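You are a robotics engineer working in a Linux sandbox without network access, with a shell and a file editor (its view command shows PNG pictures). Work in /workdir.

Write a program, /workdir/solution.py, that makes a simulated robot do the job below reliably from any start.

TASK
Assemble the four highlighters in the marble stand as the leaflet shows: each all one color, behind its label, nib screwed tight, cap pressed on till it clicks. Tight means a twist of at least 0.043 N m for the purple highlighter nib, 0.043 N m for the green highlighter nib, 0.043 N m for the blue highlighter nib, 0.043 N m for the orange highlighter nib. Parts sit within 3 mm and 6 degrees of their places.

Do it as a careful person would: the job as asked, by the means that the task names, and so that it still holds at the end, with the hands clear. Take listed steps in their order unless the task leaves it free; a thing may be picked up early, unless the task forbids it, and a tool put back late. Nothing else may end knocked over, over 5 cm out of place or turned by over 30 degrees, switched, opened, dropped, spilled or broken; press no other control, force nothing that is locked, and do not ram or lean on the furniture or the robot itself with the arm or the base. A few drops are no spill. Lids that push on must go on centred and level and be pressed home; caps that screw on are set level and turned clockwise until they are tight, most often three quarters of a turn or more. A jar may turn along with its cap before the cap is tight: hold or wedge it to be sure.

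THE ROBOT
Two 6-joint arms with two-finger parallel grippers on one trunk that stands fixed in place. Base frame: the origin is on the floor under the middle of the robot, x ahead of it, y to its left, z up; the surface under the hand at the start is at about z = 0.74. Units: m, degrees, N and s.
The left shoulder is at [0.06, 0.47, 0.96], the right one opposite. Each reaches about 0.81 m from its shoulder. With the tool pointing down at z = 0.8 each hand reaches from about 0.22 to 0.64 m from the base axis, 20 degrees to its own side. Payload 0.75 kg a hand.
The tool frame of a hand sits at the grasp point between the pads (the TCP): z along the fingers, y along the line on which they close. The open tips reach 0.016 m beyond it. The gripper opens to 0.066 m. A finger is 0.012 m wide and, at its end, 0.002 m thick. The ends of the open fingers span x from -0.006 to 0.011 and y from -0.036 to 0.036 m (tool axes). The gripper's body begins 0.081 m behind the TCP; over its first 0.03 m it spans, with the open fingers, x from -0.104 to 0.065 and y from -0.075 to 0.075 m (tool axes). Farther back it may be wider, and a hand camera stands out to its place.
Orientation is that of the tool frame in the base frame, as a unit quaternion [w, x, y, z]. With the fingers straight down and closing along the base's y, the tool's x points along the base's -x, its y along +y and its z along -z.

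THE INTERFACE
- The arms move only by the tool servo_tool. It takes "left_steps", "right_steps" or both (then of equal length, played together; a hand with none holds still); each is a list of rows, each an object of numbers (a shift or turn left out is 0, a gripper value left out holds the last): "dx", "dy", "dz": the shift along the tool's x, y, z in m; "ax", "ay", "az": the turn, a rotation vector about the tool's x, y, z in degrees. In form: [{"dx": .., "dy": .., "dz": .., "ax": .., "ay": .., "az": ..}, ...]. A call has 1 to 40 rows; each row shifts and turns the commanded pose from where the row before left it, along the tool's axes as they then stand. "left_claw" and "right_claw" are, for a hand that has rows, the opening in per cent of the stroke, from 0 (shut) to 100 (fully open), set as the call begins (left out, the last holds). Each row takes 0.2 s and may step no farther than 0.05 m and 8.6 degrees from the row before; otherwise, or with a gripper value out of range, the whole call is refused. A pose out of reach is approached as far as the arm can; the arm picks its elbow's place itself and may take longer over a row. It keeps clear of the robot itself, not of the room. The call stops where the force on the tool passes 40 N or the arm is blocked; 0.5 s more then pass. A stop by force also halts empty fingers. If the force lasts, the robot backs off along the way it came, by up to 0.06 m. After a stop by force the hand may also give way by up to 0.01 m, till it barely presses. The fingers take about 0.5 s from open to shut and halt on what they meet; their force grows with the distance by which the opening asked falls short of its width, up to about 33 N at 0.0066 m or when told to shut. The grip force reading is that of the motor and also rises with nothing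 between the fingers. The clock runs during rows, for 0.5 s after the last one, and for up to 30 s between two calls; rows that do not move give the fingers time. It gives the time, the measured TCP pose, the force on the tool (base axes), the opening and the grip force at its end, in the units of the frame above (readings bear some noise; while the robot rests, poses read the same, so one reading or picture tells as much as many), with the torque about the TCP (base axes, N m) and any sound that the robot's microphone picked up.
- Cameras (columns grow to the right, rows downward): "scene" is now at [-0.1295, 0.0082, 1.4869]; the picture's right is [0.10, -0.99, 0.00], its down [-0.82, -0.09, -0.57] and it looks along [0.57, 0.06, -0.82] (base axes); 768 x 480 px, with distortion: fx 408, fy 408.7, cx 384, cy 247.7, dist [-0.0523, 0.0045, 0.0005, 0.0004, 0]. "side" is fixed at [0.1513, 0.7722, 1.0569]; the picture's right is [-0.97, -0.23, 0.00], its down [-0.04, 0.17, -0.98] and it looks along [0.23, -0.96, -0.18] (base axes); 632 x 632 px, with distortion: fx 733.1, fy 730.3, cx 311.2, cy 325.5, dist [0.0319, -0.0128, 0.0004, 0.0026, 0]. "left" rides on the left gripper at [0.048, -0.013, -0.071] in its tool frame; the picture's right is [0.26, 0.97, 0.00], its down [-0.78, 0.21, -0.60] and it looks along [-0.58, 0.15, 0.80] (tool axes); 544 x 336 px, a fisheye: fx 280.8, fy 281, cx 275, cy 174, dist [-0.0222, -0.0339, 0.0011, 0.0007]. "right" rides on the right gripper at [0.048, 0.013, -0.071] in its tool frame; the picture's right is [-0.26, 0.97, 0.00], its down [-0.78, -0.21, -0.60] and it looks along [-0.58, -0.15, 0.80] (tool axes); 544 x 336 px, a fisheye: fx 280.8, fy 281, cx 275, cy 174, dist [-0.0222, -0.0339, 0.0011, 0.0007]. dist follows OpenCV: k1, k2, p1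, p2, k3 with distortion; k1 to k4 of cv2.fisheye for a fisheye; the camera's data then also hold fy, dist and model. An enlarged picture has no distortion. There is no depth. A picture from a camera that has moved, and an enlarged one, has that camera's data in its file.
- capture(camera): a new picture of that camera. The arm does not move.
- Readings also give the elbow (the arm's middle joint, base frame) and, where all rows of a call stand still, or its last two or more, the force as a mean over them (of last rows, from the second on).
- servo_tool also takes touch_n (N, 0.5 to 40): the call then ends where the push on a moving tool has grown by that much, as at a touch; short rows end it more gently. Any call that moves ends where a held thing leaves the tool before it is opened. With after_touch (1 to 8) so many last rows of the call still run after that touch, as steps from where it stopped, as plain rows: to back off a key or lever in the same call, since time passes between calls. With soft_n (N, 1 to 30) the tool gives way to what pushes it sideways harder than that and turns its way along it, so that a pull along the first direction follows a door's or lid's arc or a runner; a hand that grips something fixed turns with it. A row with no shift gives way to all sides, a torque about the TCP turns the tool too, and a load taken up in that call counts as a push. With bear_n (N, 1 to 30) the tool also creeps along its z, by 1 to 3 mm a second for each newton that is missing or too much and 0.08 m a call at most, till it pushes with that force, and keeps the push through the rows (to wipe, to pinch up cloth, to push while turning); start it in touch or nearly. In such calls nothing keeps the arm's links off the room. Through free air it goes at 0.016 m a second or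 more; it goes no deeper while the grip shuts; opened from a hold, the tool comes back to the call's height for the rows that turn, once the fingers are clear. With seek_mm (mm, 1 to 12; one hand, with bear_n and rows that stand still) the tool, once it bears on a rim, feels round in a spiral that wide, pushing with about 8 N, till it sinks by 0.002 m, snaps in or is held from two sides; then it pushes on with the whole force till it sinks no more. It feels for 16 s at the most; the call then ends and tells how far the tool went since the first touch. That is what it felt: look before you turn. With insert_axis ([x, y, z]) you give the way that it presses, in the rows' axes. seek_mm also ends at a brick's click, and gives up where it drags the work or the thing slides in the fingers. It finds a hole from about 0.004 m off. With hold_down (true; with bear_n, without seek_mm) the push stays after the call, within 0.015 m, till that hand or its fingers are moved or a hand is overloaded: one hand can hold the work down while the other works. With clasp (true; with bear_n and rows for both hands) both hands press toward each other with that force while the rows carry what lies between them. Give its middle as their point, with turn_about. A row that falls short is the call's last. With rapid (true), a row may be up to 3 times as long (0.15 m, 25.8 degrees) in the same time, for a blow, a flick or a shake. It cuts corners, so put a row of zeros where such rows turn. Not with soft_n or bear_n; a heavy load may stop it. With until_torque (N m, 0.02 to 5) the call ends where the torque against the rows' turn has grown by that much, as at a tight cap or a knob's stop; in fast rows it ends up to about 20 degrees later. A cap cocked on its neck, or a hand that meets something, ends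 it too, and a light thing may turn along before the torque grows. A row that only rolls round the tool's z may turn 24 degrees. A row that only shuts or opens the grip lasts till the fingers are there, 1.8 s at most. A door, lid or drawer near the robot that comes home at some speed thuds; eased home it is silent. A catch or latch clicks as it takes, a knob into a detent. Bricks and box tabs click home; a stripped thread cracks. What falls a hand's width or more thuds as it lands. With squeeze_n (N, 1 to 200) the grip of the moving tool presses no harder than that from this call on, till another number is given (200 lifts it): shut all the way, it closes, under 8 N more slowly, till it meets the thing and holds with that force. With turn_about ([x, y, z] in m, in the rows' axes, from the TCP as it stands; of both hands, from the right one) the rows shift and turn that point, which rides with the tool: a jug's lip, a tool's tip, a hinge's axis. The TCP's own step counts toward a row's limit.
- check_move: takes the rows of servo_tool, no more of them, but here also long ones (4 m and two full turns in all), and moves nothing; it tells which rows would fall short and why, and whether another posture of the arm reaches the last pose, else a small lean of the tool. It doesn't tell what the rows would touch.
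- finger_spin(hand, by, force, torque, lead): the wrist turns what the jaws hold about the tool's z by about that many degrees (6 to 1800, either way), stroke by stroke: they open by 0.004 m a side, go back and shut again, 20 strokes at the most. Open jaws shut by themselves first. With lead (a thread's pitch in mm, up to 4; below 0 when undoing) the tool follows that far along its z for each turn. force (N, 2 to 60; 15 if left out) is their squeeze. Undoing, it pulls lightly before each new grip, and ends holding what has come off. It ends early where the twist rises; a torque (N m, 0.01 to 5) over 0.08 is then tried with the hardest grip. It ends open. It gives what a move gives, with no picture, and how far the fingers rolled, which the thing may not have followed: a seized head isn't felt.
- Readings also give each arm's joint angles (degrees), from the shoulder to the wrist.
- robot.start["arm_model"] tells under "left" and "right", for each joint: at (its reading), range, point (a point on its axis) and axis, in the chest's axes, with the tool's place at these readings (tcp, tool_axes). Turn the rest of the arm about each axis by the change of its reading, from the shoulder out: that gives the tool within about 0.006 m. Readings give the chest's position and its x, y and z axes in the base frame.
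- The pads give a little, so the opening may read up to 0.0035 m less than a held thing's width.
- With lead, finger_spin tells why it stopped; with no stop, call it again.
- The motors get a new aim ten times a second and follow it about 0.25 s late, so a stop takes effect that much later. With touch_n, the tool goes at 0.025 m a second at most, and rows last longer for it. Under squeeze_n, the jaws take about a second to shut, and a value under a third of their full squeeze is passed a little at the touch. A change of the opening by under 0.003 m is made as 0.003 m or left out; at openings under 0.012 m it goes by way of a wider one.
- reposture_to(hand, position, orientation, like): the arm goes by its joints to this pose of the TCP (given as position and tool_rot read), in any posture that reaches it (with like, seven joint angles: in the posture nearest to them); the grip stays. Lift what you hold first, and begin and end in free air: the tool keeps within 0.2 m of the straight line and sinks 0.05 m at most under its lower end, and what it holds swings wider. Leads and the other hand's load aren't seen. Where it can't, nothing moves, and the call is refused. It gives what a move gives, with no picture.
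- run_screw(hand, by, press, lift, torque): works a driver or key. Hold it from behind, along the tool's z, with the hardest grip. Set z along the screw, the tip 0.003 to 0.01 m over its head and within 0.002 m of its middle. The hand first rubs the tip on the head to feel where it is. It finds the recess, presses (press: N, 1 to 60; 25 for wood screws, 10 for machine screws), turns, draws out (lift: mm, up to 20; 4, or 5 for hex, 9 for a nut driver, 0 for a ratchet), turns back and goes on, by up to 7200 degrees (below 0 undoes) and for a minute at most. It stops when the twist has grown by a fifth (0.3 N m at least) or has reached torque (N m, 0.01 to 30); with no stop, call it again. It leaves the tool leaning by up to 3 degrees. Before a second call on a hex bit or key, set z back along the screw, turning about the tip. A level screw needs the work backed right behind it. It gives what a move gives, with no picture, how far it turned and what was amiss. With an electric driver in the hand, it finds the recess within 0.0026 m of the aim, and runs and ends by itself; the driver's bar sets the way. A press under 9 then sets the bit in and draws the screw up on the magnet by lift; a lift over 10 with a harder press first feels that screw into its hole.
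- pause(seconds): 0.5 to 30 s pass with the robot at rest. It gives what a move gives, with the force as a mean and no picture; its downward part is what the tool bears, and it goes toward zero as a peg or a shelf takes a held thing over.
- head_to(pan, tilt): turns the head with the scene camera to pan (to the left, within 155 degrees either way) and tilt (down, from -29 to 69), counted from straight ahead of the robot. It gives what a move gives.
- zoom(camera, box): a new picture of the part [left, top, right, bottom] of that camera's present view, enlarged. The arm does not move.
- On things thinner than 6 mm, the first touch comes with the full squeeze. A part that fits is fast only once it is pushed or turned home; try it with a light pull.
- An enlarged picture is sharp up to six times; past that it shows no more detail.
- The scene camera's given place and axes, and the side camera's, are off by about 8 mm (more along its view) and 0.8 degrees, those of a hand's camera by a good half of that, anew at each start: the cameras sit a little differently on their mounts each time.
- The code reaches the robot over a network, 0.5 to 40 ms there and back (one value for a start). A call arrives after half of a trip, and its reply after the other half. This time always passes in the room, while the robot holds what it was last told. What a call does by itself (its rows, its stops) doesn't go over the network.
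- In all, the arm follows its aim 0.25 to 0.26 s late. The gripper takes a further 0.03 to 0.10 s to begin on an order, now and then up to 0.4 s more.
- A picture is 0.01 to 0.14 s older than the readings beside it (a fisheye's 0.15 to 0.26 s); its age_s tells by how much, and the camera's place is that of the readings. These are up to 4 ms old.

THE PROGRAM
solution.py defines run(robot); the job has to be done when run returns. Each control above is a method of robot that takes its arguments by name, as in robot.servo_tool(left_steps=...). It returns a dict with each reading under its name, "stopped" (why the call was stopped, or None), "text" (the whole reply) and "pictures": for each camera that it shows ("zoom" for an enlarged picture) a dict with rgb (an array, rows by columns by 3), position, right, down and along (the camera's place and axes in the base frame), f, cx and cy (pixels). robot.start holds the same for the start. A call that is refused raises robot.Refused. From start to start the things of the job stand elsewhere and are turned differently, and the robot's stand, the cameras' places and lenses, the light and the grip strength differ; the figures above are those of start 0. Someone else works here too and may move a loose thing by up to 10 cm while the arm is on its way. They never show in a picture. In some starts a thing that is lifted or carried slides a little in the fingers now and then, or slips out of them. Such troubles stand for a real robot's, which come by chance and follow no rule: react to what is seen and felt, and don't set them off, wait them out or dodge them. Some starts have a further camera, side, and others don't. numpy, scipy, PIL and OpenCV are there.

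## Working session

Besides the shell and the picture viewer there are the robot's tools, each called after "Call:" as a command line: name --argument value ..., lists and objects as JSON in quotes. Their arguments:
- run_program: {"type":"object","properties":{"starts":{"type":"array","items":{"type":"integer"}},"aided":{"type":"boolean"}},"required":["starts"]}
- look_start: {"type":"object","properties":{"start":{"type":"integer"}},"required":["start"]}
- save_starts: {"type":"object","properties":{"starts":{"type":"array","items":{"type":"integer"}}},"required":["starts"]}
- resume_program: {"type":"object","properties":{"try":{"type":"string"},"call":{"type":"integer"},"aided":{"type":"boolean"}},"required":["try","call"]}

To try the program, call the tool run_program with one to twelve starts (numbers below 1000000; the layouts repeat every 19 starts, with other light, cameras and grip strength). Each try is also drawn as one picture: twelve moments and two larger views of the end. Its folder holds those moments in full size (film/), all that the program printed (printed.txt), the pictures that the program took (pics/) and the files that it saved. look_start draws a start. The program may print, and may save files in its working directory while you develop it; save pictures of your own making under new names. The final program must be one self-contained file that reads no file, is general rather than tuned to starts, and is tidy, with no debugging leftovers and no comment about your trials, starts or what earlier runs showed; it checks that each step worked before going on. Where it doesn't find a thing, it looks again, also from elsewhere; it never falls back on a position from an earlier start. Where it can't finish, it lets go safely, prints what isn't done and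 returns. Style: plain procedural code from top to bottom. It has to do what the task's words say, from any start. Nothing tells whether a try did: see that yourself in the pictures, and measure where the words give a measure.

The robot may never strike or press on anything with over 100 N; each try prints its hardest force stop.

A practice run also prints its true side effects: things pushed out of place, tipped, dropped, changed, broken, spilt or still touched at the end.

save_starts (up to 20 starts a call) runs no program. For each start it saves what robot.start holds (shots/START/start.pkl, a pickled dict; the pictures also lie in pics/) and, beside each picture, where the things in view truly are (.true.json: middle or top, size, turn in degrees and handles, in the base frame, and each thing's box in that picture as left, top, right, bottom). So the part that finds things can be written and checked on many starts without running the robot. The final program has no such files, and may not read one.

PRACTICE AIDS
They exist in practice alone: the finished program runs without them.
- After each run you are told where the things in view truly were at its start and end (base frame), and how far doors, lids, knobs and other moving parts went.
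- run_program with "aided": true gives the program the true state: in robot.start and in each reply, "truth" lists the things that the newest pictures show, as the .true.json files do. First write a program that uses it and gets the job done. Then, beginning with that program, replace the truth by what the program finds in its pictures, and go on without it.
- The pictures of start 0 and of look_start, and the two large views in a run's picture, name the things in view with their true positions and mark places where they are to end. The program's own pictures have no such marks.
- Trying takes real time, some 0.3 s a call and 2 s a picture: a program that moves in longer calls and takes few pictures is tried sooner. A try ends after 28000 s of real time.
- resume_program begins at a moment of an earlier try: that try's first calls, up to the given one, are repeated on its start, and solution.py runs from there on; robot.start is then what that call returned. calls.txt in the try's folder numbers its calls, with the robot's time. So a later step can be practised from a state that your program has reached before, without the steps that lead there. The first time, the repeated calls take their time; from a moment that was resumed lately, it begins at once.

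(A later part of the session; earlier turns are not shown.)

```bash
cd /workdir; cat src/40_cal.py src/50_parts.py
```

```text
# ---------------------------------------------------------------- the stand, and calibrating on its labels

TABLE_Z = 0.74
STAND_SIZE = np.array([0.216, 0.080, 0.036])
SLOT_X = 0.052 * (np.arange(4) - 1.5)
SOCKET_Y = 0.016
BAND_Y, BAND_HALF = -0.0102, np.array([0.022, 0.0072])
CORNERS = np.array([[-1, -1], [1, -1], [1, 1], [-1, 1.0]])


def band_points(slot, grow=0.0):
    """Points round the colour band of a label and their outward directions, in the frame of the stand's top."""
    across = [(t, s, 0, s) for t in np.linspace(-0.9, 0.9, 14) for s in (-1, 1)]
    ends = [(s, t, s, 0) for t in np.linspace(-0.7, 0.7, 6) for s in (-1, 1)]
    table = np.array(across + ends, float)
    flat = table[:, :2] * BAND_HALF + table[:, 2:] * grow + [SLOT_X[slot], BAND_Y]
    return np.c_[flat, np.zeros(len(flat))], np.c_[table[:, 2:], np.zeros(len(flat))]


def band_corners(stand):
    return apply(stand, [[x * 0.102, BAND_Y + y * 0.01, 0] for x, y in CORNERS])


def band_contrast(view, poses, slot, colour):
    inside, outside = (sample(likeness(view, colour), project(view, apply(poses, band_points(slot, grow)[0]))).mean(-1)
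                       for grow in (-3 * MM, 3 * MM))
    return inside - outside


def find_stand(view):
    """The stand's rough pose and its labels' colours, from the row of four colour bands."""
    guesses = []
    for colour in HUES:
        for outline in cv2.findContours((likeness(view, colour) > 0.5).astype(np.uint8), cv2.RETR_EXTERNAL, cv2.CHAIN_APPROX_NONE)[0]:
            flat = on_level(view, outline[:, 0].astype(float), TABLE_Z + STAND_SIZE[2])[:, :2] / MM
            middle, (a, b), angle = cv2.minAreaRect(flat.astype(np.float32))
            if 36 < max(a, b) < 52 and 9 < min(a, b) < 20:
                for yaw in angle + (90 if b > a else 0) + np.r_[-6:7:1.5, 174:187:1.5]:
                    band = shift(middle[0] * MM, middle[1] * MM, TABLE_Z + STAND_SIZE[2]) @ turn("z", yaw)
                    guesses += [band @ shift(-x, -BAND_Y, 0) for x in SLOT_X]
    if not guesses:
        raise Trouble("the stand's labels are not in view")
    guesses = np.array(guesses)
    contrast = np.array([[band_contrast(view, guesses, slot, colour) for colour in HUES] for slot in range(4)])
    marble = sample(likeness(view, "white"), project(view, apply(guesses, [[x, 0.034, 0] for x in np.linspace(-0.1, 0.1, 20)])))
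    best = np.argmax(contrast.max(1).sum(0) + 0.5 * marble.mean(-1))
    colours = [list(HUES)[i] for i in contrast[:, :, best].argmax(1)]
    if len(set(colours)) < 4 or contrast[:, :, best].max(1).sum() < 2.2:
        raise Trouble("the stand's labels are not clear")
    return guesses[best], colours


def band_edges(view, stand, search):
    """Finds the label edges in one picture, up to `search` degrees off; gives stand points, pixels and normals."""
    distance = np.linalg.norm(stand[:3, 3] - view.pose[:3, 3])
    steps = np.arange(-np.radians(search) * distance, np.radians(search) * distance, 2 * MM)
    across = unit(np.cross(stand[:3, 3] - view.pose[:3, 3], UP))
    axes = np.array([across, unit(np.cross(stand[:3, 3] - view.pose[:3, 3], across))])
    poses = shift(np.stack(np.meshgrid(steps, steps), -1).reshape(-1, 2) @ axes) @ stand
    stand = poses[np.argmax(sum(band_contrast(view, poses, slot, colour) for slot, colour in enumerate(S.labels)))]
    for reach in (14, 12, 8, 5, 3, 3):
        seen = []
        for slot, colour in enumerate(S.labels):
            points, outward = band_points(slot)
            pixels = project(view, apply(stand, points))
            along = unit(project(view, apply(stand, points + np.cross(UP, outward) * 1e-4)) - pixels)
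            normals = along[:, ::-1] * [-1, 1]
            found, good = find_edges(view, colour, pixels, normals, reach)
            good &= sample(likeness(view, "white"), found + 3 * normals) > 0.5
            seen.append((points[good], found[good], normals[good]))
        points, found, normals = (np.concatenate(column) for column in zip(*seen))
        if len(points) < 60:
            return None
        miss = lambda x: np.r_[((project(view, apply(stand @ twist(x), points)) - found) * normals).sum(1), x[3:] * reach * 2]
        fit = least_squares(miss, np.zeros(6), loss="soft_l1", f_scale=reach / 10, x_scale=[0.2] * 3 + [1] * 3, max_nfev=12)
        stand = stand @ twist(fit.x)
    good = abs(fit.fun[:-3]) < 0.6
    return (points[good], found[good], normals[good]) if good.sum() > 60 else None


def outlooks(hand, target):
    """Tool poses high over the table from which the hand's camera sees the target."""
    azimuth, tilt, roll, off_axis, distance = np.random.default_rng(1).uniform([-80, -10, -50, 8, 0.15], [80, 55, 50, 28, 0.30], (4000, 5)).T
    frames = pointing(heading(target - SHOULDER[hand]) + azimuth, tilt) @ turn("z", roll)
    sight = (frames @ turn("y", -off_axis))[:, :3, 2]
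    tools = shift(target - sight * distance[:, None] - (frames @ S.seat[hand])[:, :3, 3]) @ frames
    lowest = apply(tools, [[0.07, 0, -0.07], [0, 0.04, 0.016], [0, -0.04, 0.016], [0, 0.08, -0.09], [0, -0.08, -0.09]])[..., 2].min(1)
    tools = tools[(slack(hand, tools) > 6) & (lowest > TABLE_Z + 0.13) & (tools[:, 0, 3] < S.stand[0, 3] + 0.02) & (tools[:, 0, 3] > 0.29)]
    joints = inverse(hand, tools)
    return tools[(abs(joints[:, 3]) < 70) & (joints[:, 4] > 28) & (clearance(S.fixtures, hand, tools, STROKE) > 0.02)]


def viewing_poses(hand, count):
    """A tour of outlooks on the labels, with well-mixed joint angles."""
    tools = outlooks(hand, S.stand[:3, 3])
    joints = inverse(hand, tools) * [2, 2, 2, 1, 1, 0.7]
    chosen = [np.argmax(joints[:, 4])]
    while len(chosen) < count:
        chosen.append(np.argmax(np.linalg.norm(joints[:, None] - joints[chosen], axis=2).min(1)))
    tour = [chosen.pop(0)]
    while chosen:
        tour.append(chosen.pop(np.argmin(abs(joints[chosen] - joints[tour[-1]]).max(1))))
    return tools[tour]


def solve_calibration(sightings):
    """Joint offsets, camera seats and the stand's place that together explain all the label edges."""
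    rough = S.stand
    spread = np.r_[np.tile(np.r_[0.5, 0.5, 0.5, 2, 2, 2, [4 * MM] * 3, [0.008] * 3], 2), [8 * MM] * 3, [0.014] * 3, 0.05, 0.05, 0.01, 0.1, [3e-4] * 3]

    def misses(x):
        x = x * spread
        for i, hand in enumerate(HANDS):
            S.offset[hand], S.mount[hand] = x[12 * i:12 * i + 6], twist(x[12 * i + 6:12 * i + 12])
        S.scene_error = twist(x[24:30])
        S.stand = rough @ shift(x[30:33]) @ turn("z", np.degrees(x[33]))
        blur = dict(zip(S.lens, x[34:]))  # moves each edge toward its darker side
        return [((project(view, apply(S.stand, points), true_camera(view)) - found) * normals).sum(1) / view.f + blur[view.camera]
                for view, (points, found, normals) in sightings]

    weights = []
    for view, (points, found, normals) in sightings:
        local = apply(inv(view.pose) @ rough, points)
        jitter = np.array([((project(view, apply(twist(e), local), np.eye(4)) - project(view, local, np.eye(4))) * normals).sum(1) / view.f
                           for e in np.diag([0.25 * MM] * 3 + [0.001] * 3)]).T
        basis, sizes, _ = np.linalg.svd(jitter * (view.camera in HANDS) + jitter * 1e-3, full_matrices=False)
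        weights.append(basis.T / np.hypot(sizes, 0.3 / view.f)[:, None])
    weighted = lambda x: np.concatenate([w @ m for w, m in zip(weights, misses(x))] + [x])
    fit = least_squares(weighted, np.zeros(len(spread)), max_nfev=15)
    fit = least_squares(weighted, fit.x, loss="soft_l1", f_scale=2.0, max_nfev=15)
    return np.linalg.norm(weighted(fit.x)[:6 * len(sightings)].reshape(-1, 6), axis=1)


def table_corners():
    return np.array([[x, y, TABLE_Z + z] for x, z in ((0.23, 0), (0.68, 0.05)) for y in (-0.40, 0.42)])


def sight_stand(stand):
    view = look("scene", band_corners(stand))
    return view, band_edges(view, stand, 0.5)


def calibrate(pan, tilt):
    """Finds the stand, and learns from its labels where the hands and the cameras truly are."""
    swing_to({hand: park_pose(hand) for hand in HANDS})
    call("head_to", pan=pan, tilt=tilt)
    S.lens["scene"] = call("capture", camera="scene")["pictures"]["scene"]
    S.stand, S.labels = find_stand(look("scene", table_corners()))
    sightings = [sight_stand(S.stand)]
    for hand in HANDS:
        for pose in viewing_poses(hand, 10):
            travel(hand, pose, floor=0.135)
            view = look(hand, band_corners(S.stand), margin=28)
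            sightings.append((view, band_edges(view, S.stand, 7)))
        travel(hand, park_pose(hand), floor=0.135)
    sightings = [sighting for sighting in sightings + [sight_stand(S.stand)] if sighting[1]]
    cameras = [view.camera for view, _ in sightings]
    if cameras.count("scene") < 2 or min(cameras.count(hand) for hand in HANDS) < 6:
        raise Trouble("the stand's labels did not show often enough")
    misfit = solve_calibration(sightings)
    log("calibration", len(sightings), misfit.round(1), S.offset, untwist(S.stand))
    if np.sort(misfit)[-3] > 12 or max(misfit[0], misfit[-1]) > 12:
        raise Trouble("the pictures of the stand do not agree")


def follow_stand():
    """Measures the stand anew; if it was moved, what it holds has moved along with it."""
    stand = S.stand
    view, edges = sight_stand(stand)
    if not edges:
        stand, labels = find_stand(look("scene", table_corners()))
        stand[2, 3] = S.stand[2, 3]
        view, edges = sight_stand(stand)
        if labels != S.labels or not edges:
            raise Trouble("the stand's labels are not clear")
    points, found, normals = edges
    moved = lambda x: stand @ shift(x[0] * MM, x[1] * MM, 0) @ turn("z", x[2])
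    stand = moved(least_squares(lambda x: ((project(view, apply(moved(x), points)) - found) * normals).sum(1), np.zeros(3)).x)
    log("stand", len(points), (abs(band_corners(stand) - band_corners(S.stand)).max() / MM).round(1))
    if abs(band_corners(stand) - band_corners(S.stand)).max() > 1.5 * MM:
        for part in others_than():
            part.pose = stand @ inv(S.stand) @ part.pose if part.placed else part.pose
        S.stand = stand


# ---------------------------------------------------------------- shapes, and fitting them to pictures

# Convex pieces from the lower end up: paint (None for the part's colour), half length of the flat
# sides, and the profile as (half width, height), all in mm.
SHAPES = {
    "barrel": [(None, 6.9, [(9.7, 0), (10.8, 0.6), (11, 1.3), (11, 76.7), (10.6, 77.6), (9.7, 78)]), (None, 0, [(6.6, 78), (6.6, 85.5), (6.2, 86)])],
    "cartridge": [("white", 0, [(3.3, 0), (4.5, 1.7), (4.5, 5.8)]), (None, 0, [(4.5, 5.8), (4.5, 68.2)]), ("white", 0, [(4.5, 68.2), (4.5, 72.3), (3.3, 74)])],
    "nib": [("black", 0, [(9.1, 0), (9.1, 18)]), (None, 0, [(9.1, 18), (9.1, 23.8), (4.2, 33)]), (None, 0, [(2.45, 33), (2.45, 37.8), (0.9, 41.5)])],
    "cap": [(None, 0, [(11.35, 0), (11.35, 46.6), (6, 47.8)])],
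}
KINDS = tuple(SHAPES)
LENGTH = {kind: pieces[-1][2][-1][1] * MM for kind, pieces in SHAPES.items()}
RADIUS = {kind: max(r for piece in pieces for r, _ in piece[2]) * MM for kind, pieces in SHAPES.items()}
PAINTS = (*HUES, "black", "white")
FINGER = np.array([(16.5, -2.5, 8, 1.8), (0, -9.5, 10, 8.5), (-20, -18, 13, 17), (-35, -24, 17, 21), (-50, -29, 25, 22), (-72, -24, 19, 23)]) * MM


def piece_points(flat, profile, count=64):
    angles = (np.arange(count) + 0.5) * 2 * np.pi / count
    around = np.c_[np.cos(angles), np.sin(angles)]
    return np.vstack([np.c_[flat * np.sign(around) + (r - flat) * around, np.full(count, z)] for r, z in profile]) * MM


MESHES = {kind: [piece_points(flat, profile) for _, flat, profile in pieces] for kind, pieces in SHAPES.items()}


def box_points(low, high):
    return np.array([[x, y, z] for x in (low[0], high[0]) for y in (low[1], high[1]) for z in (low[2], high[2])])


def part_box(kind, pose, grow=0.0):
    r = RADIUS[kind] + grow
    return apply(pose, box_points([-r, -r, -grow], [r, r, LENGTH[kind] + grow]))


def middle(kind, pose):
    return pose[..., :3, 3] + pose[..., :3, 2] * LENGTH[kind] / 2


def pieces_of(view, part, pose):
    """A part's pieces as (paint, points), the farthest from the camera first."""
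    eye = apply(inv(pose), view.pose[:3, 3])[2]
    pieces = [(paint or part.colour, mesh) for (paint, _, _), mesh in zip(SHAPES[part.kind], MESHES[part.kind])]
    return sorted(pieces, key=lambda piece: -max(piece[1][0, 2] - eye, eye - piece[1][-1, 2]))


def fill(image, pixels, value, corner=(0, 0)):
    hull = cv2.convexHull(np.clip(pixels - corner, -8000, 8000).astype(np.float32))
    cv2.fillConvexPoly(image, np.round(hull * 8).astype(np.int32), value, shift=3)


def finger_mask(view):
    """The pixels where the camera's own fingers may hide something, or the thing that they hold."""
    if "fingers" not in view.maps:
        mask = view.maps["fingers"] = np.zeros(view.rgb.shape[:2], np.uint8)
        for side in (-1, 1) if view.camera in HANDS else ():
            face = view.opening / 2
            rings = [box_points([x0 - MM, side * (face + 0.5 * MM + max(-0.1 * z, 0)), z], [x1 + MM, side * (face + thick + 2 * MM), z + MM])
                     for z, x0, x1, thick in FINGER[:5]]
            for a, b in zip(rings, rings[1:]):
                fill(mask, project(view, apply(view.tool, np.vstack([a, b]))), 1 if side * SIDE[view.camera] > 0 else 2)
    return view.maps["fingers"]


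def reversed_pose(kind, pose):
    return pose @ shift(0, 0, LENGTH[kind]) @ turn("y", 180)


def is_upright(pose):
    return pose[2, 2] > 0.7


def level_frame(pose):
    return turn("z", heading(pose[:3, 2]))


def resting_spread(pose):
    """How far, in mm and degrees along and about the axes of its level frame, a resting part may be from a guess."""
    return (4, 4, 0.7, 0.5, 0.5, 12) if is_upright(pose) else (4, 4, 0.7, 0.1, 1, 10)


def others_than(*parts):
    return [part for part in S.parts.values() if part.pose is not None and part not in parts]


def in_sight(view, points):
    """Whether neither the stand nor another fixed thing hides these points."""
    rays = points[:, None] + unit(view.pose[:3, 3] - points)[:, None] * np.linspace(0, 0.08, 21)[:, None]
    return distance_in(S.fixtures, rays).min(1) > 0


def outline(view, part, pose, others):
    """Points on the part's visible edges in a picture: for each paint, the points and the outward normals."""
    drawing = np.zeros(view.rgb.shape[:2], np.uint8)
    near = lambda thing: -np.linalg.norm((middle(thing[0].kind, thing[1]) - view.pose[:3, 3]) * [1, 1, 0.3])
    own = []
    for thing, at in sorted([(other, other.pose) for other in others if not (other.placed and other.kind == "cartridge")] + [(part, pose)], key=near):
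        if apply(inv(view.pose), middle(thing.kind, at))[2] > 0.03:
            for paint, mesh in pieces_of(view, thing, at):
                pixels = project(view, apply(at, mesh))
                mark = PAINTS.index(paint) + (11 if thing is part else 1)
                fill(drawing, pixels, mark)
                if thing is part:
                    own.append((paint, mark, mesh, pixels))
    edges = []
    for paint, mark, mesh, pixels in own:
        loop = cv2.convexHull(pixels.astype(np.float32), returnPoints=False)[:, 0]
        loop = np.r_[loop, loop[0]]
        run = np.r_[0, np.cumsum(np.linalg.norm(np.diff(pixels[loop], axis=0), axis=1))]
        at = np.linspace(0, run[-1], int(np.clip(run[-1] / 6, 24, 140)), endpoint=False)
        points = np.stack([np.interp(at, run, mesh[loop, i]) for i in range(3)], 1)
        normals = unit(np.diff(pixels[loop], axis=0)[np.searchsorted(run, at, "right") - 1])[:, ::-1] * [1, -1]
        spots = project(view, apply(pose, points))
        inside, outside = (np.clip(np.round(spots + step * normals).astype(int), 0, np.array(drawing.shape[::-1]) - 1) for step in (-2, 3))
        beside = drawing[outside[:, 1], outside[:, 0]] % 10
        seen = in_picture(view, spots) & (drawing[inside[:, 1], inside[:, 0]] == mark) & (beside != mark % 10) & in_sight(view, apply(pose, points))
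        on_colour = beside == PAINTS.index(part.colour) + 1  # there the colour's end is the clearer edge
        edges += [(paint, points[seen & ~on_colour], normals[seen & ~on_colour]), (part.colour, points[seen & on_colour], -normals[seen & on_colour])]
    return edges


def fit_part(views, part, pose, frame, spread, others=(), held=False):
    """Moves a pose, as far as `spread` allows along and about the axes of `frame`, till the part's edges fit the pictures.

    Gives the pose and the share of the visible edges that were found where they belong."""
    pivot = shift(middle(part.kind, pose)) @ frame
    spread = np.r_[np.array(spread[:3]) * MM, np.radians(spread[3:])]
    moved = lambda x: pivot @ twist(x[:6] * spread) @ inv(pivot) @ pose
    masks = [(finger_mask(view) > held).astype(np.float32) for view in views]
    scales = [view.f * MM / np.linalg.norm(pivot[:3, 3] - view.pose[:3, 3]) for view in views]
    x, share = np.zeros(7), 0.0  # the seventh is how much wider than it is the colour shows
    for reach in (4, 3, 2, 1.2, 0.6, 0.4):
        sights = []
        for view, mask, scale in zip(views, masks, scales):
            for paint, points, normals in outline(view, part, moved(x), others):
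                if len(points):
                    pixels = project(view, apply(moved(x), points))
                    found, good = find_edges(view, paint, pixels, normals, max(round(reach * scale), 2))
                    clear = sample(mask, pixels) + sample(mask, found + 2 * normals) * good == 0
                    sights.append((view, points[clear], found[clear], normals[clear], good[clear], max(0.12 * scale, 0.4), paint in HUES))
        if sum(sight[4].sum() for sight in sights) < 20:
            return moved(x), 0.0
        misses = lambda x: np.concatenate([((project(view, apply(moved(x), points)) - found) * normals).sum(1)[good] / noise + 2 * x[6] * coloured
                                           for view, points, found, normals, good, noise, coloured in sights])
        for _ in range(4):
            miss = misses(x)
            slopes = np.array([misses(x + step) - miss for step in 1e-4 * np.eye(7)]).T / 1e-4
            weights = 0.05 / (1 + (miss / (3 * reach)) ** 2) / max(reach, 1) ** 2
            x = x - np.linalg.solve(slopes.T * weights @ slopes + np.eye(7), slopes.T @ (weights * miss) + x)
        coloured = np.concatenate([np.full(sight[4].sum(), sight[6]) for sight in sights])
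        share = (abs(misses(x)[coloured]) < 3.5).sum() / max(sum(len(sight[4]) for sight in sights if sight[6]), 30)
    return moved(x), share


def measure(view, part, pose, frame, spread, strays, others, held=False):
    """Fits a part to one picture; if that goes badly, also from the poses to which it may have strayed."""
    best = fit_part([view], part, pose, frame, spread, others, held)
    for stray in strays:
        if best[1] < 0.6:
            fitted, share = fit_part([view], part, stray, frame, spread, others, held)
            best = (fitted, share) if share > best[1] + 0.08 else best
    return best
```

```bash
cd /workdir; cat src/60_plan.py src/65_survey.py
```

```text
# ---------------------------------------------------------------- free room, and choosing grips

VOXEL = 3 * MM
ROOM_LOW = np.array([0.12, -0.51, TABLE_Z])
ROOM_SHAPE = np.array([210, 370, 72])
ROOMY = 60 * MM
PAD = np.array([1, 0, 9]) * MM
GRIP_HEIGHT = {"barrel": 62 * MM, "cartridge": 54 * MM, "nib": 15 * MM, "cap": 30 * MM}
TILTS = np.arange(-135, 136, 7.5)
AZIMUTHS = np.arange(0, 360, 7.5)
LYING = turn("y", 90)


def gap_for(kind):
    """The jaws' opening on the way to a part."""
    return 2 * RADIUS[kind] + 13 * MM


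def gripper_balls(hand, width):
    """The gripper as balls (x, y, z, radius) in the tool's frame."""
    balls = [(0, y, -86, 17) for y in range(-62, 63, 15)] + [(-2, 0, -115, 30), (0, 0, -150, 38), (0, 0, -190, 38)]
    balls += [(-80, -8, -108, 24), (-80, 8, -108, 24), (-50, 0, -112, 15), (54, -14 * SIDE[hand], -80, 13), (32, -14 * SIDE[hand], -82, 8)]
    balls = [np.array(ball) * MM for ball in balls]
    for z in np.array([16.5, 9, 0, -10, -21, -33, -46, -58, -70]) * MM:
        x0, x1, thick = (np.interp(-z, -FINGER[:, 0], FINGER[:, i]) for i in (1, 2, 3))
        for x in np.linspace(x0, x1, int((x1 - x0) / 0.016) + 2):
            balls += [(x, side * (width / 2 + y), z, 0) for side in (-1, 1) for y in (0, thick)]
    return np.array(balls)


def carve(room, pose, half, corner=0.0):
    """Enters a box with rounded upright edges, centred on the pose, into the grid of distances."""
    ends = (apply(pose, box_points(-half, half)) - ROOM_LOW) / VOXEL
    low = np.clip(ends.min(0) - ROOMY / VOXEL, 0, ROOM_SHAPE).astype(int)
    high = np.clip(ends.max(0) + ROOMY / VOXEL, 0, ROOM_SHAPE).astype(int)
    window = tuple(slice(a, b) for a, b in zip(low, high))
    beyond = abs(apply(inv(pose), np.moveaxis(np.mgrid[window], 0, -1) * VOXEL + ROOM_LOW)) - half
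    across = np.linalg.norm(np.maximum(beyond[..., :2] + corner, 0), axis=-1) - corner
    room[window] = np.minimum(room[window], np.hypot(np.maximum(across, 0), np.maximum(beyond[..., 2], 0)))


def carve_part(room, part):
    r, length = RADIUS[part.kind], LENGTH[part.kind]
    carve(room, part.pose @ shift(0, 0, length / 2), np.array([r, r, length / 2]), r - SHAPES[part.kind][0][1] * MM)


def free_room(without=()):
    """For each grid point, the distance to the nearest thing."""
    room = S.fixtures.copy()
    for part in others_than(*without):
        carve_part(room, part)
    return room


def distance_in(room, points):
    cells = np.clip(np.round((points - ROOM_LOW) / VOXEL).astype(np.int32), 0, ROOM_SHAPE - 1)
    return room[cells[..., 0], cells[..., 1], cells[..., 2]]


def clearance(room, hand, tools, width):
    """How far the gripper stays from things; the fingertips may come down to the table."""
    balls = gripper_balls(hand, width)
    points = apply(tools, balls[:, :3])
    over_table = points[..., 2] - TABLE_Z + np.where(balls[:, 2] > -5 * MM, 9 * MM, 0)
    return (np.minimum(distance_in(room, points), over_table) - balls[:, 3]).min(-1)


def grip(kind, azimuth, tilt):
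    """The tool's pose in the frame of the part that it grips."""
    return shift(0, 0, GRIP_HEIGHT[kind]) @ pointing(azimuth, tilt) @ shift(-PAD)


def merits(room, hand, kind, poses, least_tilt=-180):
    """For each pose of a part, tilt and azimuth, how easy that grip is: about 1 at best, below 0 if it can't be done."""
    poses = np.asarray(poses)
    grips = grip(kind, *np.meshgrid(AZIMUTHS, TILTS))
    sensible = np.einsum("pi,tai->pta", poses[:, 2, :3], grips[..., :3, 2]) < -0.25
    sensible &= abs(np.einsum("pi,tai->pta", poses[:, 2, :3], grips[..., :3, 1])) < 0.06
    sensible &= (TILTS >= least_tilt)[:, None] & (AZIMUTHS % (90 if kind == "barrel" else 7.5 if len(poses) < 9 else 15) == 0)
    p, t, a = np.nonzero(sensible)
    tools = poses[p] @ grips[t, a]
    spare = np.minimum(slack(hand, tools), slack(hand, shift(0, 0, 0.07) @ tools) + 2)
    fits = spare > 0
    tools, spare = tools[fits], spare[fits]
    gaps = np.minimum(*(clearance(room, hand, shift(0, 0, up) @ tools, gap_for(kind)) for up in (0, 0.02)))
    joints = inverse(hand, tools)
    merit = np.full(sensible.shape, -9.0)
    merit[p[fits], t[fits], a[fits]] = (np.tanh(np.minimum(spare / 9, gaps / (9 * MM))) + 0.1 * np.tanh(spare / 25) + 0.1 * np.tanh(gaps / 0.02)
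                                        - 0.2 * (abs(joints[:, 3]) / 120) ** 2 - 0.1 * (joints[:, 5] / 160) ** 2 - 0.1 * tools[:, 2, 0] ** 4)
    return merit


def resting_places(room, kind, away_from):
    """Poses on bare table, far from other things, in which a part can be put down to be gripped anew."""
    spots = S.bare[np.linalg.norm(S.bare[:, None, :2] - np.array(list(SHOULDER.values()))[:, :2], axis=2).min(1) < 0.62]
    space = np.minimum(*(distance_in(room, spots + up * UP) for up in (0.01, 0.04))) - 0.05 * abs(spots[:, 1])
    if away_from:
        space[np.linalg.norm(spots - middle(away_from.kind, away_from.pose), axis=1) < 0.15] = -1
    poses = []
    for _ in range(26):
        best = np.argmax(space)
        if space[best] > 22 * MM:
            spot = shift(spots[best])
            if kind != "cartridge":
                poses += [spot @ turn("z", yaw) for yaw in (range(0, 90, 15) if kind == "barrel" else [0])]
            if kind != "barrel" and distance_in(room, spots[best] + 0.01 * UP) > LENGTH[kind] / 2 + 16 * MM:
                poses += [spot @ shift(0, 0, RADIUS[kind]) @ turn("z", yaw) @ LYING @ shift(0, 0, -LENGTH[kind] / 2) for yaw in range(0, 360, 20)]
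        space[np.linalg.norm(spots - spots[best], axis=1) < 0.035] = -1
    return poses


def plan(part, away_from=None, ignored=()):
    """The next leg of a part's way home, or out of another part's way: the hand, its tilt, the azimuth
    to take the part at, the pose and azimuth to leave it at, and the ease of it all, which must be over 0."""
    room, kind, goal = free_room(without=[part, *ignored]), part.kind, home_of(part)
    near_goal = free_room(without=[part, *ignored, *stack_of(part.colour)])
    take = np.array([merits(room, hand, kind, [part.pose])[0] for hand in HANDS])
    fit = np.array([merits(near_goal, hand, kind, [goal], 14)[0] for hand in HANDS])
    if kind == "nib":
        fit = np.min([np.roll(fit, i, axis=2) + 0.04 * i for i in range(5)], 0)
    take = np.where(take > 0, take * 0.75 ** part.failed, take)
    worth = fit.max(2)
    direct = np.minimum(take.max(2), worth) + 0.1 * (take.max(2) + worth) - 9 * bool(away_from)
    h, t = np.unravel_index(direct.argmax(), direct.shape)
    pose, put = goal, fit[h, t] - 9 * bool(away_from)
    rests = resting_places(room, kind, away_from) if direct.max() < 0.8 else []
    if rests:
        there = np.array([merits(room, hand, kind, rests) for hand in HANDS]).swapaxes(0, 1)
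        toll = np.array([0.25 if is_upright(rest) else 0.3 for rest in rests])[:, None, None] + 0.2 * (kind == "cartridge")
        for _ in range(2):
            onward = np.minimum(there.max(3), worth).max((1, 2))
            via = np.minimum(there.max(3), onward[:, None, None]) - toll
            worth = np.maximum(worth, via.max(0))
        relayed = np.minimum(via, take.max(2) - toll) + 0.1 * (take.max(2) + via)
        if relayed.max() > direct.max():
            r, h, t = np.unravel_index(relayed.argmax(), relayed.shape)
            pose, put = rests[r], there[r, h, t]
    return SimpleNamespace(part=part, hand=HANDS[h], tilt=TILTS[t], take=AZIMUTHS[take[h, t].argmax()], pose=pose,
                           put=AZIMUTHS[put.argmax()], final=pose is goal, ease=min(take[h, t].max(), put.max()))


def next_leg(part):
    """The part's next leg or, where it is hemmed in, the leg that takes a loose neighbour out of the way."""
    leg = plan(part)
    if leg.ease < 0.45:
        loose = [other for other in others_than(part) if not other.placed]
        free = plan(part, ignored=loose)
        tools = np.array([part.pose @ grip(part.kind, free.take, free.tilt), free.pose @ grip(part.kind, free.put, free.tilt)][:1 + free.final])
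        for other in loose if free.ease > leg.ease + 0.2 else ():
            room = np.full(ROOM_SHAPE, ROOMY, np.float32)
            carve_part(room, other)
            if clearance(room, free.hand, tools, gap_for(part.kind)).min() < 6 * MM:
                leg = max(leg, plan(other, away_from=part), key=lambda choice: choice.ease)
    if leg.ease <= 0:
        raise Trouble(f"no grip on {part} has room")
    return leg


# ---------------------------------------------------------------- surveying the table

LOW_THING, TALL_THING = 0.028, 0.14
CELLS = np.moveaxis(np.mgrid[:ROOM_SHAPE[0], :ROOM_SHAPE[1], :1], 0, -1)[:, :, 0] * VOXEL + ROOM_LOW
# Where a part shows its colour: rings (radius, height) along it, and the rings at both ends of the colour.
PROBES = {"barrel": ([(12.5, z) for z in (6, 22, 39, 56, 72)], [(12.5, 0), (12.5, 78), (6.6, 86)]),
          "cartridge": ([(4.5, z) for z in (30, 40, 50, 59)], [(2, 24), (2, 66)]),
          "nib": ([(9.1, 21), (7.5, 27), (4, 33)], [(9.1, 18), (9.1, 24), (1, 41)]),
          "cap": ([(11.4, z) for z in (5, 17, 30, 43)], [(11.4, 0), (11.4, 47)])}


def work_area(y0, y1, height):
    return box_points([0.23, S.stand[1, 3] + y0, TABLE_Z], [0.65, S.stand[1, 3] + y1, TABLE_Z + height])


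def park(hands=HANDS):
    for hand in hands:
        if np.linalg.norm(missing(hand, park_pose(hand), PAD)) > 0.03:
            travel(hand, park_pose(hand), **claw(hand, STROKE))


def survey_views(lean):
    """Two pictures from the head and two from each hand, from above."""
    views = [look("scene", work_area(y0, y1, 0.07), 0) for y0, y1 in ((-0.42, 0.04), (-0.04, 0.42))]
    for hand in HANDS:
        for y in np.array([0.30, 0.14]) * SIDE[hand]:
            poses = shift(0.40 + lean, S.stand[1, 3] + y, 1.03) @ pointing(-80 * SIDE[hand], np.arange(0, 40, 4))
            swing_to({hand: poses[np.argmax(slack(hand, poses) > 8)]})
            views.append(look(hand, work_area(y + 0.04 * SIDE[hand], y - 0.26 * SIDE[hand], 0), 0))
        swing_to({hand: park_pose(hand)})
    return views


def shown(view, image, points):
    """The image's values where the points show, and whether they are in sight there."""
    pixels = project(view, points)
    column, row = np.moveaxis(np.clip(np.round(pixels), 0, np.array(image.shape[::-1]) - 1).astype(int), -1, 0)
    return image[row, column], in_picture(view, pixels) & (finger_mask(view)[row, column] == 0)


def other_colours(view, colour):
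    """For each pixel, whether a part of another colour stands in the way there."""
    if ("not", colour) not in view.maps:
        view.maps["not", colour] = np.max([likeness(view, other) for other in HUES if other != colour], 0) > 0.6
    return view.maps["not", colour]


def colour_share(views, colour, points):
    values, seen = np.array([shown(view, likeness(view, colour), points) for view in views]).swapaxes(0, 1)
    seen *= ~np.array([shown(view, other_colours(view, colour), points)[0] for view in views])
    return (values * seen).sum(0) / np.maximum(seen.sum(0), 2)


def resemblance(views, kind, colour, poses):
    """For each pose, up to 1, how far the pictures show the colour inside the part's outline and not around it."""
    rings, ends = (np.array(table) * MM for table in PROBES[kind])
    foot, axis = poses[:, None, :3, 3], poses[:, None, :3, 2]
    spine, radii = foot + axis * rings[:, 1:], rings[:, :1]
    total, weight = 0.0, 0.5
    for view in views:
        ray = unit(spine.mean(1, keepdims=True) - view.pose[:3, 3])
        across = unit(np.cross(axis, ray))
        along = np.cross(ray, across)
        stretch, end_on = (axis * along).sum(-1), abs((axis * ray).sum(-1))
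        tips = []
        for side in (-1, 1):
            reach = side * stretch * ends[:, 1] + end_on * ends[:, 0]
            radius, height = ends[reach.argmax(1)].T[..., None, None]
            tips.append((foot + axis * height, side * along, end_on[..., None] * radius))
        inner = np.hstack([spine + share * radii * across for share in (-0.5, 0.5)] + [at + way * (r - 3 * MM) for at, way, r in tips] * 2)
        outer = np.hstack([spine + side * (radii + 4 * MM) * across for side in (-1, 1)] + [at + way * (r + 4 * MM) for at, way, r in tips] * 2)
        (inside, seen), (outside, _) = (shown(view, likeness(view, colour), points) for points in (inner, outer))
        score = inside.mean(1) - outside.mean(1)
        if kind == "nib":
            collar = shown(view, np.maximum(likeness(view, "black"), likeness(view, colour)), foot + axis * [[4 * MM], [11 * MM]])[0]
            score *= 0.6 + 0.4 * collar.mean(1)
        seen &= ~shown(view, other_colours(view, colour), inner)[0]
        counts = (seen.mean(1) > 0.8) * (2.0 if view.camera == "scene" else 1.0)
        total, weight = total + counts * score, weight + counts
    return total / weight


def footprint(points, grow):
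    mask = np.zeros(CELLS.shape[:2], np.uint8)
    fill(mask, (points[:, 1::-1] - ROOM_LOW[1::-1]) / VOXEL, 1)
    return distance_transform_edt(mask == 0) * VOXEL <= grow


def stand_box():
    return apply(S.stand, box_points(-STAND_SIZE * [0.5, 0.5, 1], STAND_SIZE * [0.5, 0.5, 0]))


def bare_table(views):
    """The grid cells where some picture shows the colour that the table has on both sides of the stand."""
    ahead, aside = np.moveaxis(abs(CELLS - S.stand[:3, 3] + [0.07, 0, 0])[..., :2], -1, 0)
    around = (ahead < 0.11) & (aside > 0.12) & (aside < 0.27)
    bare = np.zeros_like(around)
    for view in views:
        light = np.log(cv2.GaussianBlur(view.rgb, (0, 0), 1.2) + 6)
        (red, seen), (green, _), (blue, _) = (shown(view, light[..., i], CELLS) for i in range(3))
        tints, seen = np.dstack([red - green, blue - green]), seen & (green > 3.2)
        known = seen & (around if view.camera == "scene" else bare)
        if known.sum() > 300:
            samples = tints[known][::known.sum() // 300]
            table = samples[(np.linalg.norm(samples[:, None] - samples, axis=2) < 0.05).sum(1).argmax()]
            bare |= binary_opening(seen & (np.linalg.norm(tints - table, axis=2) < 0.45 * np.linalg.norm(table)), np.ones((3, 3)))
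    patches, _ = label(bare & ~footprint(stand_box(), 0))
    return np.isin(patches, np.unique(patches[around & (patches > 0)]))


def map_fixtures(bare):
    """Takes whatever hides the table, other than the parts, for an obstacle: low if it is small, else tall."""
    hidden = footprint(CELLS[bare], 0) & ~binary_dilation(bare) & ~footprint(stand_box(), 6 * MM)
    for part in others_than():
        if part_box(part.kind, part.pose)[:, 2].min() < TABLE_Z + 3 * MM:
            hidden &= ~footprint(part_box(part.kind, part.pose), 6 * MM)
    patches, _ = label(binary_dilation(binary_opening(hidden, np.ones((3, 3)))))
    small = np.bincount(patches.ravel())[patches] * VOXEL ** 2 < 0.011
    small &= ~np.isin(patches, patches[~footprint(stand_box(), 0.24)]) | (CELLS[..., 0] < S.stand[0, 3] - 0.12)
    heights = np.where(patches > 0, np.where(small, LOW_THING, TALL_THING), 0)
    behind = CELLS[..., 0] - np.maximum.accumulate(np.where(patches == 0, CELLS[..., 0], 0), axis=0)
    heights = np.where(CELLS[..., 0] > S.stand[0, 3] + 0.03, np.minimum(heights, 2 * behind), heights)  # leaflets lean back
    heights[CELLS[..., 0] < 0.17] = 0.095  # the robot's own base
    heights[footprint(stand_box(), 0)] = STAND_SIZE[2]
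    solid = np.arange(ROOM_SHAPE[2]) * VOXEL < heights[..., None]
    S.fixtures = np.minimum(distance_transform_edt(~solid) * VOXEL, ROOMY).astype(np.float32)
    S.heights = heights
    S.bare = CELLS[::3, ::3][(distance_transform_edt(binary_fill_holes(bare)) * VOXEL > 0.05)[::3, ::3] & bare[::3, ::3]]


def guesses_for(views, kind, colour, spots):
    """Poses, standing and lying, that put the part where the pictures show its colour."""
    centre = np.mean(PROBES[kind][0], axis=0)[1] * MM
    standing = spots + UP * (5 * MM if kind == "cartridge" else 0)
    lying = spots + UP * RADIUS[kind]
    standing, lying = (points[colour_share(views, colour, points + UP * up) > 0.5] for points, up in ((standing, centre), (lying, 0)))
    yaws = np.arange(0, 180 if kind == "cap" else 360, 6 if kind == "cartridge" else 10)
    return np.concatenate([shift(standing), (shift(lying)[:, None] @ turn("z", yaws) @ LYING @ shift(0, 0, -centre)).reshape(-1, 4, 4)])


def overlaps(kind, poses, other):
    local = apply(inv(other.pose), middle(kind, poses))
    beyond = local[..., 2] - np.clip(local[..., 2], 0, LENGTH[other.kind])
    return np.hypot(np.linalg.norm(local[..., :2], axis=-1), beyond) < RADIUS[other.kind] + RADIUS[kind] / 2


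def finds_of(views, part, spots):
    """The likeliest poses of a part, measured in all pictures, each with a mark from 0 to 2."""
    kind, finds = part.kind, []
    poses = guesses_for(views, kind, part.colour, spots)
    for other in others_than(part):
        poses = poses[~overlaps(kind, poses, other)]
    scores = resemblance(views, kind, part.colour, poses) if len(poses) else np.zeros(1)
    while scores.max() > 0.25 and len(finds) < 8 and not any(mark > 1.45 for mark, _ in finds):
        pose = poses[scores.argmax()]
        twins = [pose]
        if kind == "barrel":
            twins = [pose @ turn("z", yaw) for yaw in (0, 30, 60)] if is_upright(pose) else [pose, reversed_pose(kind, pose)]
        for twin in twins:
            fitted, share = fit_part(views, part, twin, level_frame(twin), resting_spread(twin), others_than(part))
            finds.append((scores.max() + share, fitted))
        alike = (np.linalg.norm(middle(kind, poses) - middle(kind, pose), axis=1) < 0.012) & (poses[:, 2, 2].round() == pose[2, 2].round())
        scores[alike | (scores < max(finds, key=lambda find: find[0])[0] - 0.85)] = 0
    return finds


def find_parts(views, bare):
    spots = CELLS[footprint(CELLS[bare], 0) & (distance_transform_edt(~bare) * VOXEL < 0.024) & ~footprint(stand_box(), 0)]
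    finds = [(mark, part, pose) for part in S.parts.values() if part.pose is None for mark, pose in finds_of(views, part, spots)]
    for mark, part, pose in sorted(finds, key=lambda find: -find[0]):
        least = 1.0 if part.attempts % 2 else 0.7  # a faint find may be something else of that colour
        if mark > least and part.pose is None and not any(overlaps(part.kind, pose, other) for other in others_than()):
            part.pose, part.mark = pose, mark
    for part in others_than():
        if not part.placed:
            part.pose, share = fit_part(views, part, part.pose, level_frame(part.pose), resting_spread(part.pose), others_than(part))
            log("found", part, round(part.mark, 2), round(share, 2), middle(part.kind, part.pose).round(4), is_upright(part.pose))
            part.either_way = part.kind == "cap" and not is_upright(part.pose)


def survey(lean):
    """Finds every loose part, and the free room."""
    park()
    attempt(follow_stand)
    views = survey_views(lean)
    for part in S.parts.values():
        if not part.placed:
            part.pose = None
    S.fixtures = np.full(ROOM_SHAPE, ROOMY, np.float32)
    carve(S.fixtures, raised(S.stand, -STAND_SIZE[2] / 2), STAND_SIZE / 2)
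    bare = bare_table(views)
    find_parts(views, bare)
    map_fixtures(bare)
```

```bash
cd /workdir; cat src/70_act.py 
```

```text
# ---------------------------------------------------------------- taking, carrying and putting down

def load_balls(hand):
    balls = gripper_balls(hand, opening(hand))
    if S.held[hand]:
        part, seat = S.held[hand]
        axis = apply(seat, [[0, 0, z] for z in np.linspace(0.005, LENGTH[part.kind] - 0.005, 5)])
        balls = np.vstack([balls, np.c_[axis, np.full(5, RADIUS[part.kind])]])
    return balls


def travel(hand, goal, floor=0.112, **options):
    """Goes straight up, over everything on the table, and straight down to the goal."""
    balls = load_balls(hand)
    tops = [part_box(part.kind, part.pose)[:, 2].max() for part in S.parts.values() if part.pose is not None]
    floor = max([top + 0.022 for top in tops] + [TABLE_Z + floor])

    def above_all(pose):
        points = apply(pose, balls[:, :3])
        lift = max(floor - (points[:, 2] - balls[:, 3]).min(), 0)
        while lift < 0.25 and (distance_in(S.fixtures, points + lift * UP) - balls[:, 3]).min() < 12 * MM:
            lift += 0.01
        return raised(pose, lift)

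    start, over_goal = tool(hand), above_all(raised(goal, 0.015))
    across = np.array([above_all(pose) for pose in forward(hand, joint_line(hand, above_all(start), over_goal))])
    down = straight_line(hand, over_goal, goal, 0.022)
    joints = np.vstack([straight_line(hand, start, above_all(start), 0.025), inverse(hand, across), down])
    poses = commands_for(hand, np.clip(joints, JOINT_LOW - 2 + S.offset[hand], JOINT_HIGH + 2 + S.offset[hand]), trust=0)
    send({hand: poses + poses[-1:] * 2}, **options)


def check_part(hand, part):
    """Measures a resting part from close by."""
    view = look(hand, part_box(part.kind, part.pose, 9 * MM))
    spread = (3, 3, 1, 1, 1, 10) if is_upright(part.pose) else (3, 3, 1, 0.1, 1, 10)
    strays = [shift(turn("z", yaw)[:3, 0] * far * MM) @ part.pose for far in (5, 10) for yaw in range(0, 360, 60)]
    pose, share = measure(view, part, part.pose, level_frame(part.pose), spread, strays, others_than(part))
    log("check", part.kind, part.colour, round(share, 2), ((pose - part.pose)[:3, 3] / MM).round(1), angle_between(pose[:3, 2], part.pose[:3, 2]).round(1))
    if share < 0.5:
        raise Trouble(f"{part} is not where it was")
    part.pose = pose
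    return view


def find_open_end(cap):
    """Looks at one end of a lying cap from close by: the bore is dark under its rim, the lid is even."""
    room, centre, choices = free_room(without=[cap]), middle("cap", cap.pose), []
    for hand in HANDS:
        for pose in outlooks(hand, centre):
            eye = (pose @ S.seat[hand])[:3, 3] - centre
            end = centre + cap.pose[:3, 2] * np.sign(eye @ cap.pose[:3, 2]) * LENGTH["cap"] / 2
            if distance_in(room, end + unit(eye) * np.linspace(0.02, 0.14, 13)[:, None]).min() > 8 * MM:
                choices.append(((abs(eye @ cap.pose[:3, 2]) - LENGTH["cap"] / 2) / (eye @ eye), hand, pose))
    if not choices:
        raise Trouble(f"no camera can see the ends of {cap}")
    _, hand, pose = max(choices, key=lambda choice: choice[0])
    park([OTHER[hand]])
    travel(hand, pose, **claw(hand, STROKE))
    view = check_part(hand, cap)
    if apply(inv(cap.pose), view.pose[:3, 3])[2] > 0:
        cap.pose = reversed_pose("cap", cap.pose)
    disc = apply(turn("z", np.arange(0, 360, 15)), np.array([[r, 0, 0] for r in (2, 4, 6, 8)]) * MM).reshape(-1, 3)
    light = sample(cv2.GaussianBlur(view.rgb.max(2), (0, 0), 1.5), project(view, apply(cap.pose, disc)))
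    log("open end?", cap, np.percentile(light, [5, 25, 50, 75, 95]).round())
    if np.percentile(light, 5) > 0.68 * np.percentile(light, 95):
        cap.pose = reversed_pose("cap", cap.pose)
    cap.either_way = False


def holds(hand, kind):
    return abs(opening(hand) - 2 * RADIUS[kind] + 1.2 * MM) < 3 * MM


def check_held(hand, also=()):
    """Measures how the held part sits in the fingers, where it may have slid or swung."""
    part, seat = S.held[hand]
    view = look(hand, np.vstack([part_box(part.kind, tool(hand) @ seat, 6 * MM), *also]))
    pose, frame = view.tool @ seat, shift(-view.tool[:3, 3]) @ view.tool
    strays = [raised(pose, -down * MM) for down in (5, 10, 15)] + [view.tool @ shift(x * MM, 0, 0) @ seat for x in (-5, 5)]
    strays += [view.tool @ shift(PAD) @ turn("y", swing) @ shift(-PAD) @ seat for swing in (-12, 12, -25, 25)]
    pose, share = measure(view, part, pose, frame, (2, 0.6, 2, 0.7, 5, 0.7), strays, others_than(part), held=True)
    log("held", part.kind, round(share, 2), (apply(inv(view.tool) @ pose, [0, 0, GRIP_HEIGHT[part.kind]]) / MM).round(1),
        "was", (apply(seat, [0, 0, GRIP_HEIGHT[part.kind]]) / MM).round(1), np.degrees(untwist(inv(view.tool) @ pose @ inv(seat))[3:]).round(1), "width", opening(hand))
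    if share < 0.4 or not holds(hand, part.kind):
        raise Trouble(f"{part} does not sit in the fingers as it should")
    S.held[hand] = part, inv(view.tool) @ pose
    return view


def take(leg):
    hand, part = leg.hand, leg.part
    alike = (abs(TILTS - leg.tilt) < 8)[:, None] & (abs(wrap(AZIMUTHS - leg.take)) < 16)
    part.failed = part.failed + np.array([alike & (hand == which) for which in HANDS])  # a second try favours another grip
    park([OTHER[hand]])
    hold = lambda: part.pose @ grip(part.kind, leg.take, leg.tilt)
    over = part_box(part.kind, part.pose)[:, 2].max() - apply(hold(), PAD)[2] + 0.024
    travel(hand, raised(hold(), over), **claw(hand, gap_for(part.kind)))
    check_part(hand, part)
    miss = sink_to(hand, hold(), PAD, 1.2 * MM)
    log("  take miss", (miss / MM).round(1))
    if np.linalg.norm(miss) > 5 * MM:
        raise Trouble(f"something keeps the fingers from {part}")
    set_jaws(hand, 0, squeeze_n=200)
    if not holds(hand, part.kind):
        raise Trouble(f"the fingers missed {part}")
    seat = shift(missing(hand, hold(), PAD) @ hold()[:3, :3] * [1, 0, 1]) @ inv(hold()) @ part.pose @ turn("z", leg.take)
    S.held[hand], part.origin, part.pose = (part, seat), (part.pose, leg.take, hold()), None
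    glide(hand, raised(tool(hand), 0.035), 0.012)


def holding_at(hand, pose, azimuth):
    """The tool's pose that puts the held part at this pose."""
    return pose @ turn("z", azimuth) @ inv(S.held[hand][1])


def let_go(hand, pose):
    part, _ = S.held[hand]
    set_jaws(hand, gap_for(part.kind))
    S.held[hand], part.pose = None, pose


def rise(hand, part):
    """Lifts the open fingers straight up, off a part."""
    over = part_box(part.kind, part.pose)[:, 2].max() + 0.022 - apply(tool(hand), PAD)[2]
    glide(hand, raised(tool(hand), over), 0.012, still=2)


def put_down(hand, pose, azimuth):
    part, _ = S.held[hand]
    travel(hand, holding_at(hand, raised(pose, 0.022), azimuth))
    check_held(hand)
    log("  put miss", (sink_to(hand, holding_at(hand, raised(pose, -0.7 * MM), azimuth), PAD, 2 * MM, tries=1) / MM).round(1))
    let_go(hand, pose)
    rise(hand, part)
    part.failed = 0
    check_part(hand, part)


def seek(hand):
    """Has the robot feel round for the opening under the held part."""
    call("servo_tool", **{hand + "_steps": [{"dz": 0}] * 3}, bear_n=3, seek_mm=4, insert_axis=(-read_pose(hand)[2, :3]).tolist())
    take_over(hand)


def lower(hand, pose, point, depth):
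    """Goes down in short steps, to a depth below the pose or till something stops the hand; gives how deep it got."""
    sunk, stalls = missing(hand, pose, point)[2], 0
    while sunk < depth and stalls < 2:
        nudge(hand, raised(pose, -sunk - 3 * MM), point)
        before, sunk = sunk, missing(hand, pose, point)[2]
        stalls = stalls + 1 if sunk < before + 0.6 * MM else 0
        log("  feel", (missing(hand, pose, point) / MM).round(1), S.reading[hand + "_contact_force"])
    return sunk


def feel_in(hand, entry, point, depth):
    """Lowers the held part by this depth into its place, feeling round where it stops on the rim; gives how deep it got."""
    log("  aim", (sink_to(hand, raised(entry, 1.5 * MM), point, 0.7 * MM) / MM).round(1))
    if lower(hand, entry, point, depth) < depth:
        seek(hand)
        log("  sought", (missing(hand, entry, point) / MM).round(1))
    return missing(hand, entry, point)[2]


def put_back(hand):
    """Sets a held part down again where it was taken."""
    part, _ = S.held[hand]
    pose, azimuth, gripped_at = part.origin
    set_jaws(hand, 0)
    if opening(hand) > RADIUS[part.kind]:
        travel(hand, raised(gripped_at, 0.04))
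        attempt(check_held, hand)
        goal = holding_at(hand, pose, azimuth)
        goal = goal if slack(hand, goal) > 0 else gripped_at
        if part.kind == "cartridge" and is_upright(pose):
            feel_in(hand, raised(goal, 0.024), S.held[hand][1][:3, 3], 7 * MM)
        sink_to(hand, goal, PAD, 2 * MM, tries=1)


def withdraw(hand):
    """Lets go and lifts the hand clear of everything."""
    S.held[hand] = None
    set_jaws(hand, max(min(opening(hand) + 12 * MM, STROKE), 30 * MM))
    if tool(hand)[2, 3] < TABLE_Z + 0.16:
        glide(hand, raised(tool(hand), TABLE_Z + 0.16 - tool(hand)[2, 3]), 0.015)
```

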